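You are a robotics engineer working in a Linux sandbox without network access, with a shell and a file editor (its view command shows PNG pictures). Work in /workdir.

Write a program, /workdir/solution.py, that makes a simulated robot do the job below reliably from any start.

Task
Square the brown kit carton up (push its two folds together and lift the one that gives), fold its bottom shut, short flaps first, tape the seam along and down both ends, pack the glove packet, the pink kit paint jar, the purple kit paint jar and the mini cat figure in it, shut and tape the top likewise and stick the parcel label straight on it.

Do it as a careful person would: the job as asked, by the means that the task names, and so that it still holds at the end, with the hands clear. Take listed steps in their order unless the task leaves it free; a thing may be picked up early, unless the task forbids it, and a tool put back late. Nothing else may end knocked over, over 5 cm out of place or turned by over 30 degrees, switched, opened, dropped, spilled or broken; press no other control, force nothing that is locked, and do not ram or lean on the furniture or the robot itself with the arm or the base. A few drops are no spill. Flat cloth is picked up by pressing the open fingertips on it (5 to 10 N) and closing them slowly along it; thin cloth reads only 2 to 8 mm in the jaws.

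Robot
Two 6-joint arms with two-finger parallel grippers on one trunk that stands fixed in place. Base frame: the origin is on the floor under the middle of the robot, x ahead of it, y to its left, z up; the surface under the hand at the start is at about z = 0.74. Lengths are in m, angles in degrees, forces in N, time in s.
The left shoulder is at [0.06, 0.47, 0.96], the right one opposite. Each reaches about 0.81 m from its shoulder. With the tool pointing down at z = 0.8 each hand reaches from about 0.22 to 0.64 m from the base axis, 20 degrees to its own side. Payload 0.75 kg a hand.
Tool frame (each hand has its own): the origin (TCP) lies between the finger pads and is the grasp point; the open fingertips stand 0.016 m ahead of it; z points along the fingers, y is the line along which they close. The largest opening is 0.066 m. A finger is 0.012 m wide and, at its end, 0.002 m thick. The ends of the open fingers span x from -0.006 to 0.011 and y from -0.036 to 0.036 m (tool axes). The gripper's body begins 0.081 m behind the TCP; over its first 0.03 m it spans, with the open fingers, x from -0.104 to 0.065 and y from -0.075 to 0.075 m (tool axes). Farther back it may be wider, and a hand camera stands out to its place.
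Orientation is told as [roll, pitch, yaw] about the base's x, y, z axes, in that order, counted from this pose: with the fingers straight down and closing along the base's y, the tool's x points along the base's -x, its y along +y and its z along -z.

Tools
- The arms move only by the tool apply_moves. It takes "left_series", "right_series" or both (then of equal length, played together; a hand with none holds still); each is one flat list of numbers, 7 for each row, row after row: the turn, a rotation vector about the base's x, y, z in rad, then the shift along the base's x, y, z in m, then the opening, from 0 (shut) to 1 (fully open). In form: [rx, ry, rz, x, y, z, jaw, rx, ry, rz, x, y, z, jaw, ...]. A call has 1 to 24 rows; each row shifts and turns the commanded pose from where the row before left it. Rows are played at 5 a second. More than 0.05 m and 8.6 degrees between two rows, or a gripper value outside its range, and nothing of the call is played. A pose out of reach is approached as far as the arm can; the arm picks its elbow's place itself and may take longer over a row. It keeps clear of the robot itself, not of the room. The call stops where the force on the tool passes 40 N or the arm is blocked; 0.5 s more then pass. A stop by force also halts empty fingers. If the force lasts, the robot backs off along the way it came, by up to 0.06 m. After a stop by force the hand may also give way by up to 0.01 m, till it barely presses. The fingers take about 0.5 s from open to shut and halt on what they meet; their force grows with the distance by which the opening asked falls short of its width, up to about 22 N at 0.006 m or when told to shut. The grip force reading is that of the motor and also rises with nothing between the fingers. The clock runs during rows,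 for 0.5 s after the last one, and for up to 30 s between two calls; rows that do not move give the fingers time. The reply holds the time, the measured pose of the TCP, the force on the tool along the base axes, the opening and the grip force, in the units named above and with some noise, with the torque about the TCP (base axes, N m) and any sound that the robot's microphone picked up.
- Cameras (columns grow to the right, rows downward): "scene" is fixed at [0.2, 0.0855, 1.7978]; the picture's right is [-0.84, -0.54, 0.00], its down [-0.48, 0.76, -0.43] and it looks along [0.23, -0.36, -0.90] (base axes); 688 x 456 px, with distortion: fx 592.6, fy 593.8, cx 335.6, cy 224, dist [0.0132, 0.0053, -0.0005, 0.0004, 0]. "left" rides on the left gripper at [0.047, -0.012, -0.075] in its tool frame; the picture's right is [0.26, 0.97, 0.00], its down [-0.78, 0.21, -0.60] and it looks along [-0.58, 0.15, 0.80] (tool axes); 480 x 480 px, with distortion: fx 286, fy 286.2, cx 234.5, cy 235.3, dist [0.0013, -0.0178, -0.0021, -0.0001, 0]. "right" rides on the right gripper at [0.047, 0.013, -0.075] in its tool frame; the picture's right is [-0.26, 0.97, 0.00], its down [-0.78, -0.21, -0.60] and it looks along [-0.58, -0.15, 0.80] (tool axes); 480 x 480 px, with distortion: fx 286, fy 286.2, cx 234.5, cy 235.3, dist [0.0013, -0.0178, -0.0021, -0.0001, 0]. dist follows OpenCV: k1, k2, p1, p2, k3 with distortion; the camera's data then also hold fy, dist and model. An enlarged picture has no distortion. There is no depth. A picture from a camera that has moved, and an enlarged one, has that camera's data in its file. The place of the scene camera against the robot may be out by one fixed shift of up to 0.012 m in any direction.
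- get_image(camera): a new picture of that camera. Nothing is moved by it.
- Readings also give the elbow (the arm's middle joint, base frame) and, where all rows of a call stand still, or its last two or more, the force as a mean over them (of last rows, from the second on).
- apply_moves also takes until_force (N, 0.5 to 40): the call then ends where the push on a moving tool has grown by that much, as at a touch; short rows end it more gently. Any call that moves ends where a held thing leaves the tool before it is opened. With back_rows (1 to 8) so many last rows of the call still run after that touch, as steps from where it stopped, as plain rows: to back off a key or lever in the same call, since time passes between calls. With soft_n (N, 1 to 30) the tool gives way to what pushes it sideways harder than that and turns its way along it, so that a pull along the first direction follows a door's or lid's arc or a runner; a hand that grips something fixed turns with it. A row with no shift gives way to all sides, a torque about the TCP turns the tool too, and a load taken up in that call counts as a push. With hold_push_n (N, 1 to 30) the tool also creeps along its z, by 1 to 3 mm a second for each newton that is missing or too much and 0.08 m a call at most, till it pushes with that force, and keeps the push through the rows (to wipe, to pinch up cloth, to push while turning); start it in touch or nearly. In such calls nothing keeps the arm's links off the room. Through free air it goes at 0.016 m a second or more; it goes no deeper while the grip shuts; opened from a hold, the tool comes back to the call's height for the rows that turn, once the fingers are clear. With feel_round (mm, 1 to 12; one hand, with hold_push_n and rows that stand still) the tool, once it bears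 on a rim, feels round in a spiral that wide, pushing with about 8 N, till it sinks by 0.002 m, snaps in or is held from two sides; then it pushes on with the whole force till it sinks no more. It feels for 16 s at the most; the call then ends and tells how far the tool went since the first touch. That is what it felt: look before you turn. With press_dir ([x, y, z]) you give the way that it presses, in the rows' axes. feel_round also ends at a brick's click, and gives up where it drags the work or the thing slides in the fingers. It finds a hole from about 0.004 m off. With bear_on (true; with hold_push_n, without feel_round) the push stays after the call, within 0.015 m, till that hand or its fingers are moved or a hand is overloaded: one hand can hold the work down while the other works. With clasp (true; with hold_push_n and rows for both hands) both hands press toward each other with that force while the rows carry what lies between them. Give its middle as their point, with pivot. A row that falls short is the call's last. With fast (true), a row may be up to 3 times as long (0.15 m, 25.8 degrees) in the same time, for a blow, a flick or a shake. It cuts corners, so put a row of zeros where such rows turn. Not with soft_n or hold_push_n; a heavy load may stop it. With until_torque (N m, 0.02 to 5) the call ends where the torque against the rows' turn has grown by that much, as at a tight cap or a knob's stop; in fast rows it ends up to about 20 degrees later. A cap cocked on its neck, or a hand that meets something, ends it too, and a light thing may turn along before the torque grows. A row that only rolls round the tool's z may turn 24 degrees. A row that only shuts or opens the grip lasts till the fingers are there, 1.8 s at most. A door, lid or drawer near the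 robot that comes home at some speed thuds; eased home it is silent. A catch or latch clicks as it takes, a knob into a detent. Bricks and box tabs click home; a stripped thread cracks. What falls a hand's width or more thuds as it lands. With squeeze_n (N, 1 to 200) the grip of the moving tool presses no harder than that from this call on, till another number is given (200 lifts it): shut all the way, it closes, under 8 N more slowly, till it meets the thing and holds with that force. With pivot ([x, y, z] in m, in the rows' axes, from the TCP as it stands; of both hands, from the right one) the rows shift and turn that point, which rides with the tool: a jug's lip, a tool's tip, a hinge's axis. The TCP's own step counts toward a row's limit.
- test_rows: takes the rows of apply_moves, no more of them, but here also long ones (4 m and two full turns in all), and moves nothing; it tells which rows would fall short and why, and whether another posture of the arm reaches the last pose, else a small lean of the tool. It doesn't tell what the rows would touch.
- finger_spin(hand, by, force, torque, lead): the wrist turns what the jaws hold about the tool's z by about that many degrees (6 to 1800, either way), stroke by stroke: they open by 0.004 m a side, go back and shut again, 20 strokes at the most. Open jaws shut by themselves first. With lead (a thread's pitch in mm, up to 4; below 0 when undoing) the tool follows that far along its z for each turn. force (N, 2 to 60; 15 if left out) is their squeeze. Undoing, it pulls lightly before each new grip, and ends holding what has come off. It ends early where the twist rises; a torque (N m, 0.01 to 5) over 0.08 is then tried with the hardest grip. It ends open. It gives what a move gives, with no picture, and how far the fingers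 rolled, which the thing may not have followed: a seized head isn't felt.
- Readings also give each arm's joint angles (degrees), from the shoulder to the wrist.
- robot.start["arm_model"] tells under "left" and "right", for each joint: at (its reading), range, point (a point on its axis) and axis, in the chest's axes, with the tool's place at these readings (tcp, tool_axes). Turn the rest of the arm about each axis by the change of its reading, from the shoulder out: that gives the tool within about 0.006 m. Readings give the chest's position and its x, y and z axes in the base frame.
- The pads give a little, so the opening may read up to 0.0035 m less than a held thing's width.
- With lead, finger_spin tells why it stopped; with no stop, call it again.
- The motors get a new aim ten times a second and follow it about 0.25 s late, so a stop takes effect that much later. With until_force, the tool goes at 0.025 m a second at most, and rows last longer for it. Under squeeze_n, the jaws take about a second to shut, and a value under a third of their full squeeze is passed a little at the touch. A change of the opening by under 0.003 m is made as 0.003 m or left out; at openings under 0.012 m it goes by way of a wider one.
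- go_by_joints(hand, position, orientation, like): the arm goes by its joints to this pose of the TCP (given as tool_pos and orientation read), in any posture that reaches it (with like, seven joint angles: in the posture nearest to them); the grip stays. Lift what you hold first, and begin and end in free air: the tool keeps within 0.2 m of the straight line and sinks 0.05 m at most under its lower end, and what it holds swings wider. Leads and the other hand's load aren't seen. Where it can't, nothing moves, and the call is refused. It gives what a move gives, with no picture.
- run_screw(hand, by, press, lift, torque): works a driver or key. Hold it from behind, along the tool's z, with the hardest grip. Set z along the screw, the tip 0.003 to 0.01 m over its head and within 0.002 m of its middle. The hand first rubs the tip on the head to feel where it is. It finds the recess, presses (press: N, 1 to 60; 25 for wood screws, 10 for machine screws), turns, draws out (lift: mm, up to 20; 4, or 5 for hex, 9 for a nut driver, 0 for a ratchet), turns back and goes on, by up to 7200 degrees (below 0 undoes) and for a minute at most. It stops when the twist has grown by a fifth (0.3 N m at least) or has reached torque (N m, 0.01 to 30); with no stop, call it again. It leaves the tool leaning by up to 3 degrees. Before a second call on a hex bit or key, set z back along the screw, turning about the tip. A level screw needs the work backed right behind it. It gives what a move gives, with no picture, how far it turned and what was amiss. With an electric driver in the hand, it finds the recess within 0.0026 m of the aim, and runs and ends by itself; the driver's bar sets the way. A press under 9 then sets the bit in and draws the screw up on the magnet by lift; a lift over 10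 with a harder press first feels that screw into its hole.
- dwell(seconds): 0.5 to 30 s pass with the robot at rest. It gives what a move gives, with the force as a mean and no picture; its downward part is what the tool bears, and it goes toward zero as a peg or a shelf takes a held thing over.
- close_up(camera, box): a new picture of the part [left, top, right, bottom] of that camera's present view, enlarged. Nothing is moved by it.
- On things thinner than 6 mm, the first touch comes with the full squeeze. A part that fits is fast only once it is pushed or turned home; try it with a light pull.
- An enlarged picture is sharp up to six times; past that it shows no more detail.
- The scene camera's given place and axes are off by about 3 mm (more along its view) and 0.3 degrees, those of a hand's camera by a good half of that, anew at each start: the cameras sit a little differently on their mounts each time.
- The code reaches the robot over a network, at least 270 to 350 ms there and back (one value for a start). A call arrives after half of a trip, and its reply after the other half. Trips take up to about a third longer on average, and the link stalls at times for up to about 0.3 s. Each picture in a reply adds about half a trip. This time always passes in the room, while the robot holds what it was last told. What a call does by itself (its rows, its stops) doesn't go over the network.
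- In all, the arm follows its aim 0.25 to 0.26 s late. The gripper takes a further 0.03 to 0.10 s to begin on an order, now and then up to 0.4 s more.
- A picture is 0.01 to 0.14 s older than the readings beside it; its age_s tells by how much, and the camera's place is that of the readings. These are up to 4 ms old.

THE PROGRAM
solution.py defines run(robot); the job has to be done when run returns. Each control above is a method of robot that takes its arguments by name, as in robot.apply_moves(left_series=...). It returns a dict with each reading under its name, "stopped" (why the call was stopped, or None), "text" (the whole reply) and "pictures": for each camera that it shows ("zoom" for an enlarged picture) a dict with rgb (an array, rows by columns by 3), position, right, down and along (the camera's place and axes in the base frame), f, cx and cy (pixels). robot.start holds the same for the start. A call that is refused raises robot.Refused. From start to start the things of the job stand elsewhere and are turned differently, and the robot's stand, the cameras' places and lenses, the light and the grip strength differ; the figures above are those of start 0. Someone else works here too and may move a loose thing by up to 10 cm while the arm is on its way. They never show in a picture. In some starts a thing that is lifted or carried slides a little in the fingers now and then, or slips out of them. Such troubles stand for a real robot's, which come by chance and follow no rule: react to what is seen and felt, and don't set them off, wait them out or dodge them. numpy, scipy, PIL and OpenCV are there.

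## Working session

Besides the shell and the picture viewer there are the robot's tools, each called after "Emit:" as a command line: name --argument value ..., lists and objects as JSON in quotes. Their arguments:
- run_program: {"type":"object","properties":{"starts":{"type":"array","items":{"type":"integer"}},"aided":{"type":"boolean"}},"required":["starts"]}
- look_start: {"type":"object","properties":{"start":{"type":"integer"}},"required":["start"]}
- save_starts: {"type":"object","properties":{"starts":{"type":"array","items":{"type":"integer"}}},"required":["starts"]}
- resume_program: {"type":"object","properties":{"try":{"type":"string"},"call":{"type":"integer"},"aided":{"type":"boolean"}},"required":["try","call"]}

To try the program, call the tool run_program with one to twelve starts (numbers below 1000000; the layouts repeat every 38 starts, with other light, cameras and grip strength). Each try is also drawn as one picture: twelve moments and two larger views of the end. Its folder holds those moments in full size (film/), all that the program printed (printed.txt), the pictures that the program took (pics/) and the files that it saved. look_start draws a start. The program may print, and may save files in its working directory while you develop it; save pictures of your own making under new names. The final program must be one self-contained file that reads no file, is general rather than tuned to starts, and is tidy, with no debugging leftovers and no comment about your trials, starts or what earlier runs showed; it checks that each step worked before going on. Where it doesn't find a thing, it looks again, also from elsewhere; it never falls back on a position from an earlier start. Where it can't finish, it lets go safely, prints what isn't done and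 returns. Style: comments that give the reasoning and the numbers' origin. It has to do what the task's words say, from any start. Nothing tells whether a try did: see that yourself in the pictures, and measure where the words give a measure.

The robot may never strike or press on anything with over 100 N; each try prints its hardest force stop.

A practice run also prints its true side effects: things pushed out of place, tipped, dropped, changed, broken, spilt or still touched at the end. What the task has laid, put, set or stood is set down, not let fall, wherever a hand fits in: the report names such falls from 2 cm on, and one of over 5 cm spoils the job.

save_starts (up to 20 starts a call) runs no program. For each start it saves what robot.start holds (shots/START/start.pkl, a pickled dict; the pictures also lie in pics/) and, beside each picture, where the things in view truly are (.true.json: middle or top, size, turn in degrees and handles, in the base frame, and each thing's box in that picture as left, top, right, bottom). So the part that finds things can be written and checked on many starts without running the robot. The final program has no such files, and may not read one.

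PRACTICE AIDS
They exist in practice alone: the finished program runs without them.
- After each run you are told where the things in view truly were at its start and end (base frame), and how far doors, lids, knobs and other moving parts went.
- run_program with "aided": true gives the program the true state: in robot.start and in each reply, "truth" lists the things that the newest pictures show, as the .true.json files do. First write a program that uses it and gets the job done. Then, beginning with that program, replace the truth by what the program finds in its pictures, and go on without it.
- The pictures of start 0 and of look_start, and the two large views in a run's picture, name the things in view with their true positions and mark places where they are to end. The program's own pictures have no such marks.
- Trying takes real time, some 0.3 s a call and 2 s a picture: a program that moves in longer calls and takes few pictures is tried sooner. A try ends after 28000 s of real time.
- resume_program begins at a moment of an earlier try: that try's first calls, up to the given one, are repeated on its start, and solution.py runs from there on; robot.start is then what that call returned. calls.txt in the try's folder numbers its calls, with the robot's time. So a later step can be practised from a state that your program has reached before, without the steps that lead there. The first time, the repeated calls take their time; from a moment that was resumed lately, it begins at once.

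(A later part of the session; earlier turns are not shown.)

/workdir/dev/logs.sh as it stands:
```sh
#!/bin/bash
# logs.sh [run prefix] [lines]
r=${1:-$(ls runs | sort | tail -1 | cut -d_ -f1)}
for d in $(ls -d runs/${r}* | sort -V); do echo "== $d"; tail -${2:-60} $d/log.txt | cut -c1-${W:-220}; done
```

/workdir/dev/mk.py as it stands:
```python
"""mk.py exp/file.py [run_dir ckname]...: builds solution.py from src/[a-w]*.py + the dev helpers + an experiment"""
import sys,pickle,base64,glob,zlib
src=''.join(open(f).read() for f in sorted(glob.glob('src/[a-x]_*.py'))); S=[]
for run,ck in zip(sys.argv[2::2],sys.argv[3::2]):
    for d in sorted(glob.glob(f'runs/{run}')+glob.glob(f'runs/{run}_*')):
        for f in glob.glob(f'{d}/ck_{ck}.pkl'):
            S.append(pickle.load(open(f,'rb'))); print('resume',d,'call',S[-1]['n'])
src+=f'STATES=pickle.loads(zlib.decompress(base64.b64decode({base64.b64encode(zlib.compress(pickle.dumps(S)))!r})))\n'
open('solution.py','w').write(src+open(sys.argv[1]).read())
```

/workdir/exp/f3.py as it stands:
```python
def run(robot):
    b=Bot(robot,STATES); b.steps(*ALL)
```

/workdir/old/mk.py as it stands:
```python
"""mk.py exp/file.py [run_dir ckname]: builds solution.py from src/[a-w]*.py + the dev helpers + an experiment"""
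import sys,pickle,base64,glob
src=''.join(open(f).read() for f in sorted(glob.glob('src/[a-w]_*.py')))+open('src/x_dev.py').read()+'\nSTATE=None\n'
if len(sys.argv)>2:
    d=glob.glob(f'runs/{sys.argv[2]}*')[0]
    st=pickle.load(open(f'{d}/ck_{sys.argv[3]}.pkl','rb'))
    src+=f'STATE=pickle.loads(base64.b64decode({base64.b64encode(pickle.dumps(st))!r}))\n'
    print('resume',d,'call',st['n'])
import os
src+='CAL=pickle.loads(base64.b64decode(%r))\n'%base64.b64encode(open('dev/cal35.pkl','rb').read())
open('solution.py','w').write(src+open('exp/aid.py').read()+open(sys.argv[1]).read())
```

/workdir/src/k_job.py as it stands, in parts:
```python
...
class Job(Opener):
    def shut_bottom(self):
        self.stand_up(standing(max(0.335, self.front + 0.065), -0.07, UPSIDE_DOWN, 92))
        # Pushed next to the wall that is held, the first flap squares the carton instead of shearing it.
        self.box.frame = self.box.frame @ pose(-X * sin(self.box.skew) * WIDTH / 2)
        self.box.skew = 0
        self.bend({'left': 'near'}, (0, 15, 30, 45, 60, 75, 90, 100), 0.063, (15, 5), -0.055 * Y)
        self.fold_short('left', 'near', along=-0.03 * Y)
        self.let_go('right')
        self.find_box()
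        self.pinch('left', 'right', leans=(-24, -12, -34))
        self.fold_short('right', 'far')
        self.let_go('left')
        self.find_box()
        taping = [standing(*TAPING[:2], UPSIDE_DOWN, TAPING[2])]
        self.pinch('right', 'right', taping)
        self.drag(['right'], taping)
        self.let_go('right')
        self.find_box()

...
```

Emit:
resume_program --try "082_start1" --call 105 --aided true

```text
start 1: the program ran to its end; ended at 459 s after 142 calls; force stops 0; side effects: none; picture: runs/083_start1/film.png
truly, at the start (base frame, m): brown kit carton middle [0.492, -0.237, 0.742], turned -112.0 degrees; glove packet middle [0.354, 0.099, 0.753], turned 71.0 degrees; brown kit carton inside top [0.45, -0.22, 0.818], turned -112.0 degrees; kit paint jar middle [0.335, -0.077, 0.765], turned -112.0 degrees; kit paint jar middle [0.38, 0.191, 0.765], turned -3.0 degrees; mini cat figure middle [0.491, 0.069, 0.778], turned 104.0 degrees; parcel label middle [0.483, 0.2, 0.815], turned -108.0 degrees; brown kit carton back bottom flap middle [0.354, -0.343, 0.751], turned to 0.0 degrees (shut 90.0, open 0.0); brown kit carton front bottom flap middle [0.409, -0.204, 0.742], turned to 0.0 degrees (shut 90.0, open 0.0); brown kit carton left bottom flap middle [0.426, -0.173, 0.748], turned to 0.0 degrees (shut 90.0, open 0.0); label feeder middle [0.507, 0.192, 0.777], turned -108.0 degrees; brown kit carton back wall middle [0.437, -0.376, 0.751], turned to 178.0 degrees (shut 90.0, open 0.0); brown kit carton left wall middle [0.505, -0.204, 0.748], turned to 2.0 degrees (shut 90.0, open 0.0); brown kit carton back top flap middle [0.52, -0.409, 0.751], turned to 0.0 degrees (shut 90.0, open 0.0); brown kit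 carton left top flap middle [0.584, -0.235, 0.748], turned to 0.0 degrees (shut 90.0, open 0.0); brown kit carton front top flap middle [0.575, -0.269, 0.742], turned to 0.0 degrees (shut 90.0, open 0.0)
truly, at the end (base frame, m): brown kit carton middle [0.337, -0.195, 0.866], turned -45.0 degrees; glove packet middle [0.378, 0.353, 0.753], turned 180.0 degrees; brown kit carton inside top [0.391, -0.141, 0.911], turned -45.0 degrees; kit paint jar middle [0.601, 0.376, 0.765], turned -1.0 degrees; kit paint jar middle [0.38, 0.191, 0.765], turned -3.0 degrees; mini cat figure middle [0.49, 0.376, 0.778], turned -1.0 degrees; parcel label middle [0.483, 0.2, 0.815], turned -108.0 degrees; brown kit carton front bottom flap middle [0.336, -0.196, 0.955], turned to -1.3 degrees (shut 90.0, open 0.0); brown kit carton right bottom flap middle [0.445, -0.193, 0.91], turned to 95.3 degrees (shut 90.0, open 0.0); brown kit carton right wall middle [0.471, -0.22, 0.866], turned to 89.1 degrees (shut 90.0, open 0.0); brown kit carton front top flap middle [0.337, -0.195, 0.778], turned to -0.1 degrees (shut 90.0, open 0.0); label feeder middle [0.507, 0.192, 0.777], turned -108.0 degrees; brown kit carton left bottom flap middle [0.339, -0.09, 0.913], turned to 89.7 degrees (shut 90.0, open 0.0); brown kit carton left wall middle [0.313, -0.063, 0.866], turned to 89.1 degrees (shut 90.0, open 0.0); brown kit carton right top flap middle [0.471, -0.22, 0.782], turned to 1.4 degrees (shut 90.0, open 0.0); brown kit carton back bottom flap middle [0.447, -0.088, 0.955], turned to -0.5 degrees (shut 90.0, open 0.0)
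truly, parts that move: brown kit carton back bottom flap turns from 90 (shut) to 0 (open) degrees: 0 at the start, -5.3 to 0 on the way, -0.5 at the end; brown kit carton front bottom flap turns from 90 (shut) to 0 (open) degrees: 0 at the start, -7.8 to 0.2 on the way, -1.3 at the end; brown kit carton left bottom flap turns from 90 (shut) to 0 (open) degrees: 0 at the start, 0 to 149.1 on the way, 89.7 at the end; brown kit carton back wall turns from 90 (shut) to 0 (open) degrees: 178 at the start, 45 to 178 on the way, 90.9 at the end; brown kit carton left wall turns from 90 (shut) to 0 (open) degrees: 2 at the start, 2 to 135 on the way, 89.1 at the end; brown kit carton back top flap turns from 90 (shut) to 0 (open) degrees: 0 at the start, 0 to 4.3 on the way, 0.3 at the end; brown kit carton left top flap turns from 90 (shut) to 0 (open) degrees: 0 at the start, 0 to 0 on the way, 0 at the end; brown kit carton front top flap turns from 90 (shut) to 0 (open) degrees: 0 at the start, -4.9 to 1 on the way, -0.1 at the end
```

Emit:
resume_program --try "082_start7" --call 133 --aided true

```text
start 7: the program ran to its end; ended at 570 s after 183 calls; force stops 0; side effects: none; picture: runs/084_start7/film.png
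truly, at the start (base frame, m): brown kit carton middle [0.417, -0.251, 0.742], turned -78.0 degrees; glove packet middle [0.494, -0.038, 0.753], turned 94.0 degrees; brown kit carton inside top [0.374, -0.26, 0.818], turned -78.0 degrees; kit paint jar middle [0.52, 0.164, 0.765], turned -27.0 degrees; kit paint jar middle [0.619, -0.094, 0.765], turned -123.0 degrees; mini cat figure middle [0.375, 0.024, 0.778], turned 122.0 degrees; parcel label middle [0.617, 0.068, 0.815], turned -84.0 degrees; brown kit carton left wall middle [0.41, -0.217, 0.748], turned to 2.0 degrees (shut 90.0, open 0.0); brown kit carton left bottom flap middle [0.327, -0.234, 0.748], turned to 0.0 degrees (shut 90.0, open 0.0); brown kit carton front bottom flap middle [0.33, -0.269, 0.742], turned to 0.0 degrees (shut 90.0, open 0.0); brown kit carton back wall middle [0.448, -0.398, 0.751], turned to 178.0 degrees (shut 90.0, open 0.0); brown kit carton back bottom flap middle [0.361, -0.416, 0.751], turned to 0.0 degrees (shut 90.0, open 0.0); brown kit carton left top flap middle [0.493, -0.199, 0.748], turned to 0.0 degrees (shut 90.0, open 0.0); brown kit carton front top flap middle [0.504, -0.233, 0.742], turned to 0.0 degrees (shut 90.0, open 0.0); brown kit carton back top flap middle [0.535, -0.38, 0.751], turned to 0.0 degrees (shut 90.0, open 0.0); red tape gun middle [0.487, -0.636, 0.769], turned -10.0 degrees
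truly, at the end (base frame, m): brown kit carton middle [0.319, -0.202, 0.866], turned -46.0 degrees; glove packet middle [0.6, 0.35, 0.753], turned -151.0 degrees; brown kit carton inside top [0.374, -0.149, 0.911], turned -46.0 degrees; kit paint jar middle [0.453, 0.303, 0.765], turned 26.0 degrees; parcel label middle [0.617, 0.068, 0.815], turned -84.0 degrees; brown kit carton front bottom flap middle [0.318, -0.203, 0.955], turned to -1.4 degrees (shut 90.0, open 0.0); brown kit carton right bottom flap middle [0.426, -0.202, 0.911], turned to 93.3 degrees (shut 90.0, open 0.0); brown kit carton right wall middle [0.453, -0.229, 0.866], turned to 89.2 degrees (shut 90.0, open 0.0); brown kit carton front top flap middle [0.319, -0.202, 0.778], turned to 0.1 degrees (shut 90.0, open 0.0); brown kit carton left bottom flap middle [0.323, -0.097, 0.913], turned to 90.1 degrees (shut 90.0, open 0.0); brown kit carton right top flap middle [0.452, -0.229, 0.782], turned to 1.4 degrees (shut 90.0, open 0.0); brown kit carton back bottom flap middle [0.431, -0.096, 0.955], turned to -1.1 degrees (shut 90.0, open 0.0); brown kit carton left wall middle [0.296, -0.069, 0.866], turned to 89.2 degrees (shut 90.0, open 0.0); brown kit carton back wall middle [0.43, -0.096, 0.866], turned to 90.8 degrees (shut 90.0, open 0.0); red tape gun middle [0.487, -0.636, 0.769], turned -10.0 degrees; brown kit carton left top flap middle [0.296, -0.069, 0.782], turned to -0.2 degrees (shut 90.0, open 0.0)
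truly, parts that move: brown kit carton left wall turns from 90 (shut) to 0 (open) degrees: 2 at the start, 2 to 135 on the way, 89.2 at the end; brown kit carton left bottom flap turns from 90 (shut) to 0 (open) degrees: 0 at the start, 0 to 149.7 on the way, 90.1 at the end; brown kit carton front bottom flap turns from 90 (shut) to 0 (open) degrees: 0 at the start, -7.3 to 0.1 on the way, -1.4 at the end; brown kit carton back wall turns from 90 (shut) to 0 (open) degrees: 178 at the start, 45 to 178 on the way, 90.8 at the end; brown kit carton back bottom flap turns from 90 (shut) to 0 (open) degrees: 0 at the start, -4.1 to 0 on the way, -1.1 at the end; brown kit carton left top flap turns from 90 (shut) to 0 (open) degrees: 0 at the start, -0.2 to 0.2 on the way, -0.2 at the end; brown kit carton front top flap turns from 90 (shut) to 0 (open) degrees: 0 at the start, -2.6 to 1.1 on the way, 0.1 at the end; brown kit carton back top flap turns from 90 (shut) to 0 (open) degrees: 0 at the start, 0 to 2.8 on the way, 1 at the end
```

```bash
cd /workdir; W=200 dev/logs.sh 083 40; W=200 dev/logs.sh 084 40
```

```text
== runs/083_start1
resumed 105 ['survey', 'clear_table']
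116 square_up [532, -48, 738] h-111.8 a2.0 d[4, 0],-1
134 pin 44 20 1 h2.5 miss -1.0 e-1 [5, -6, 18]
166 square_up [544, -49, 740] h-112.2 a89.8 d[3, 2],-0
209 shut_bottom [321, -70, 915] h95.7 sk2.6 n99 f1 l-1 r0 d[-14, 0],4
239 shut_bottom [321, -65, 915] h99.1 tilt2 sk2.6 n90 f96 l-0 r-1 d[0, 6],3
247 shut_bottom [385, -139, 917] h135.6 sk0.9 n90 f95 l-0 r-1 d[5, 11],-1
== runs/084_start7
resumed 133 ['survey', 'clear_table']
157 square_up [479, -65, 739] h-106.3 a2.0 d[5, -6],2
172 square_up [501, -57, 740] h-107.7 a2.0 d[2, 3],0
183 square_up [520, -83, 740] h-106.5 a2.0 d[-4, 1],1
202 pin 44 30 1 h2.5 miss 0.2 e-2 [5, -2, 12]
236 square_up [532, -84, 740] h-108.0 a89.3 d[2, 2],-1
280 shut_bottom [335, -70, 915] h95.2 tilt2 sk2.6 n98 f1 l-2 r0 d[-14, 1],3
308 shut_bottom [339, -65, 915] h99.0 tilt2 sk2.6 n90 f94 l-1 r-1 d[4, 5],4
316 shut_bottom [385, -146, 917] h134.5 sk0.8 n90 f93 l-1 r-1 d[5, 4],-3
```

```bash
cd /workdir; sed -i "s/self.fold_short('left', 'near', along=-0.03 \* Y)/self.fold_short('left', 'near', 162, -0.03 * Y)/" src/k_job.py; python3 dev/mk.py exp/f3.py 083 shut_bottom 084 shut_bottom
```

```text
resume runs/083_start1 call 247
resume runs/084_start7 call 316
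```

Emit:
resume_program --try "083_start1" --call 247 --aided true

```text
start 1: the program ran to its end; ended at 582 s after 73 calls; force stops 0; side effects: kit carton back bottom is still touched; kit carton front bottom is still touched; pk gun is still touched; picture: runs/085_start1/film.png
truly, at the start (base frame, m): brown kit carton middle [0.492, -0.237, 0.742], turned -112.0 degrees; glove packet middle [0.354, 0.099, 0.753], turned 71.0 degrees; brown kit carton inside top [0.45, -0.22, 0.818], turned -112.0 degrees; kit paint jar middle [0.335, -0.077, 0.765], turned -112.0 degrees; kit paint jar middle [0.38, 0.191, 0.765], turned -3.0 degrees; mini cat figure middle [0.491, 0.069, 0.778], turned 104.0 degrees; parcel label middle [0.483, 0.2, 0.815], turned -108.0 degrees; brown kit carton back bottom flap middle [0.354, -0.343, 0.751], turned to 0.0 degrees (shut 90.0, open 0.0); brown kit carton front bottom flap middle [0.409, -0.204, 0.742], turned to 0.0 degrees (shut 90.0, open 0.0); brown kit carton left bottom flap middle [0.426, -0.173, 0.748], turned to 0.0 degrees (shut 90.0, open 0.0); label feeder middle [0.507, 0.192, 0.777], turned -108.0 degrees; brown kit carton back wall middle [0.437, -0.376, 0.751], turned to 178.0 degrees (shut 90.0, open 0.0); brown kit carton left wall middle [0.505, -0.204, 0.748], turned to 2.0 degrees (shut 90.0, open 0.0); brown kit carton back top flap middle [0.52, -0.409, 0.751], turned to 0.0 degrees (shut 90.0, open 0.0); brown kit carton left top flap middle [0.584, -0.235, 0.748], turned to 0.0 degrees (shut 90.0, open 0.0); brown kit carton front top flap middle [0.575, -0.269, 0.742], turned to 0.0 degrees (shut 90.0, open 0.0)
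truly, at the end (base frame, m): brown kit carton middle [0.34, -0.191, 0.866], turned -42.0 degrees; glove packet middle [0.378, 0.353, 0.753], turned 180.0 degrees; brown kit carton inside top [0.392, -0.135, 0.911], turned -42.0 degrees; kit paint jar middle [0.601, 0.376, 0.765], turned -1.0 degrees; kit paint jar middle [0.38, 0.191, 0.765], turned -3.0 degrees; mini cat figure middle [0.49, 0.376, 0.778], turned -1.0 degrees; parcel label middle [0.483, 0.2, 0.815], turned -108.0 degrees; brown kit carton left bottom flap middle [0.338, -0.088, 0.913], turned to 90.4 degrees (shut 90.0, open 0.0); brown kit carton front bottom flap middle [0.366, -0.163, 0.917], turned to 90.3 degrees (shut 90.0, open 0.0); brown kit carton back bottom flap middle [0.422, -0.11, 0.917], turned to 90.4 degrees (shut 90.0, open 0.0); brown kit carton left wall middle [0.311, -0.061, 0.866], turned to 87.4 degrees (shut 90.0, open 0.0); red tape gun middle [0.61, -0.321, 0.984], turned 132.0 degrees; brown kit carton back wall middle [0.448, -0.082, 0.866], turned to 92.6 degrees (shut 90.0, open 0.0); brown kit carton right bottom flap middle [0.45, -0.185, 0.91], turned to 95.3 degrees (shut 90.0, open 0.0); brown kit carton left top flap middle [0.311, -0.061, 0.782], turned to -0.1 degrees (shut 90.0, open 0.0); brown kit carton back top flap middle [0.448, -0.082, 0.778], turned to -0.1 degrees (shut 90.0, open 0.0)
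truly, parts that move: brown kit carton back bottom flap turns from 90 (shut) to 0 (open) degrees: 0 at the start, -5.3 to 90.4 on the way, 90.4 at the end; brown kit carton front bottom flap turns from 90 (shut) to 0 (open) degrees: 0 at the start, -7.8 to 90.3 on the way, 90.3 at the end; brown kit carton left bottom flap turns from 90 (shut) to 0 (open) degrees: 0 at the start, 0 to 149.1 on the way, 90.4 at the end; brown kit carton back wall turns from 90 (shut) to 0 (open) degrees: 178 at the start, 45 to 178 on the way, 92.6 at the end; brown kit carton left wall turns from 90 (shut) to 0 (open) degrees: 2 at the start, 2 to 135 on the way, 87.4 at the end; brown kit carton back top flap turns from 90 (shut) to 0 (open) degrees: 0 at the start, -0.1 to 4.3 on the way, -0.1 at the end; brown kit carton left top flap turns from 90 (shut) to 0 (open) degrees: 0 at the start, -0.1 to 0 on the way, -0.1 at the end; brown kit carton front top flap turns from 90 (shut) to 0 (open) degrees: 0 at the start, -4.9 to 2.8 on the way, 2.8 at the end
```

```bash
cd /workdir; W=200 dev/logs.sh 085 40
```

```text
== runs/085_start1
resumed 247 ['survey', 'clear_table', 'square_up', 'shut_bottom']
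247 best seal>fold_long>bend left [0.0, -36.0, -20.0, -0.6] 4
247 best seal>fold_long>bend right [0.0, -40.0, 270.0, 0.0] 4
265 seal [389, -132, 917] h138.2 sk2.6 n90 f95 l52 r53 d[4, 7],3
319 tape  F F F F F 5 F F snap-41 0 17 F 10
TROUBLE seal_bottom Trouble('the tape does not stick to the end of the carton') seal_bottom>seal>tape>tape>tape_up 
```

```bash
cd /workdir; ls; wc -l src/*.py
```

```text
dev
exp
old
pics
runs
shots
solution.py
src
src_old
start0
v
   277 src/a_geom.py
   260 src/b_motion.py
   279 src/c_vision.py
    88 src/d_carton.py
   257 src/e_eyes.py
   137 src/g_fold.py
   137 src/h_pack.py
   184 src/i_tape.py
   157 src/j_open.py
   130 src/k_job.py
   140 src/x_dev.py
  2046 total
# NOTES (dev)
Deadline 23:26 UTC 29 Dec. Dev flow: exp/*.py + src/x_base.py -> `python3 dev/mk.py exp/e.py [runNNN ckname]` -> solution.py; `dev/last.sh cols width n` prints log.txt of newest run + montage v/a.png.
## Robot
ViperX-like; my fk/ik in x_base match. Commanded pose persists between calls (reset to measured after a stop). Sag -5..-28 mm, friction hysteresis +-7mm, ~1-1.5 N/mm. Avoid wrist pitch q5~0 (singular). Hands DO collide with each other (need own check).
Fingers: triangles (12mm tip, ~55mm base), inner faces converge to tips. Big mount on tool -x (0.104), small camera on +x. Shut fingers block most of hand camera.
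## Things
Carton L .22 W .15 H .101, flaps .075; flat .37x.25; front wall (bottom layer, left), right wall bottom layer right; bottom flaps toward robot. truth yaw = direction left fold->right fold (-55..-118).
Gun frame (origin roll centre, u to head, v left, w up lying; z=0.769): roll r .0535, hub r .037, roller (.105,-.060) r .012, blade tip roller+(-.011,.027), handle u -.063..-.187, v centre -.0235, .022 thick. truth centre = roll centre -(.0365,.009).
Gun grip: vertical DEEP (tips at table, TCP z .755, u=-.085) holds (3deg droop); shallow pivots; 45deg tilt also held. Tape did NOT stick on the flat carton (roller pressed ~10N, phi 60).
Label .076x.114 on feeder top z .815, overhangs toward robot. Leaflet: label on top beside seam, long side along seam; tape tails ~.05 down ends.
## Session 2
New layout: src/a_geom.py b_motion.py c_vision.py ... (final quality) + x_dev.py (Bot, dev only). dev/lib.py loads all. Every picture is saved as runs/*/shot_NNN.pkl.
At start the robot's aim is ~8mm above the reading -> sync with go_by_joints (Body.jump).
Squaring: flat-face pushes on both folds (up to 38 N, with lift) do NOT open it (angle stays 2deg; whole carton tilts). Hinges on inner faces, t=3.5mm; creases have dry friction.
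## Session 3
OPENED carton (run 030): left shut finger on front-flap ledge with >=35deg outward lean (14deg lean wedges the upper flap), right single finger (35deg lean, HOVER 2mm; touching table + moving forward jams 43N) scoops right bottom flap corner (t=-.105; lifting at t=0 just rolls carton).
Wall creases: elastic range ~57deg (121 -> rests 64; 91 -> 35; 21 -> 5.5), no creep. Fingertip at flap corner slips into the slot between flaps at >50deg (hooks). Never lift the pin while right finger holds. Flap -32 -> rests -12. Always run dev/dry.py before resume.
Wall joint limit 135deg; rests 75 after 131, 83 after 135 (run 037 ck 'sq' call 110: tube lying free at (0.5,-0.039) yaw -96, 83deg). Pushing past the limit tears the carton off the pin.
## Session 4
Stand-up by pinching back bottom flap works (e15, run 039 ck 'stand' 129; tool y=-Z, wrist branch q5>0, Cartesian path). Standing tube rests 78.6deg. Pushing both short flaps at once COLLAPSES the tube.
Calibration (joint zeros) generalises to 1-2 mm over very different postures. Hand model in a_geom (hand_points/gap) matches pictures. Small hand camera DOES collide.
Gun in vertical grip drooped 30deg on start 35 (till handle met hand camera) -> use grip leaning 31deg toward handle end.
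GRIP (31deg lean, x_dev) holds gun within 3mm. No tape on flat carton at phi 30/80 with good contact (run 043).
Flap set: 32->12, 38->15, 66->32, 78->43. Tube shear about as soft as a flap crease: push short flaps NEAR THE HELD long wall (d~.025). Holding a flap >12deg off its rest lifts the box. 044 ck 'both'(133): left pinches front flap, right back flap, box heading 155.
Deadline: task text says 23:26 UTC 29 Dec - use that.
```

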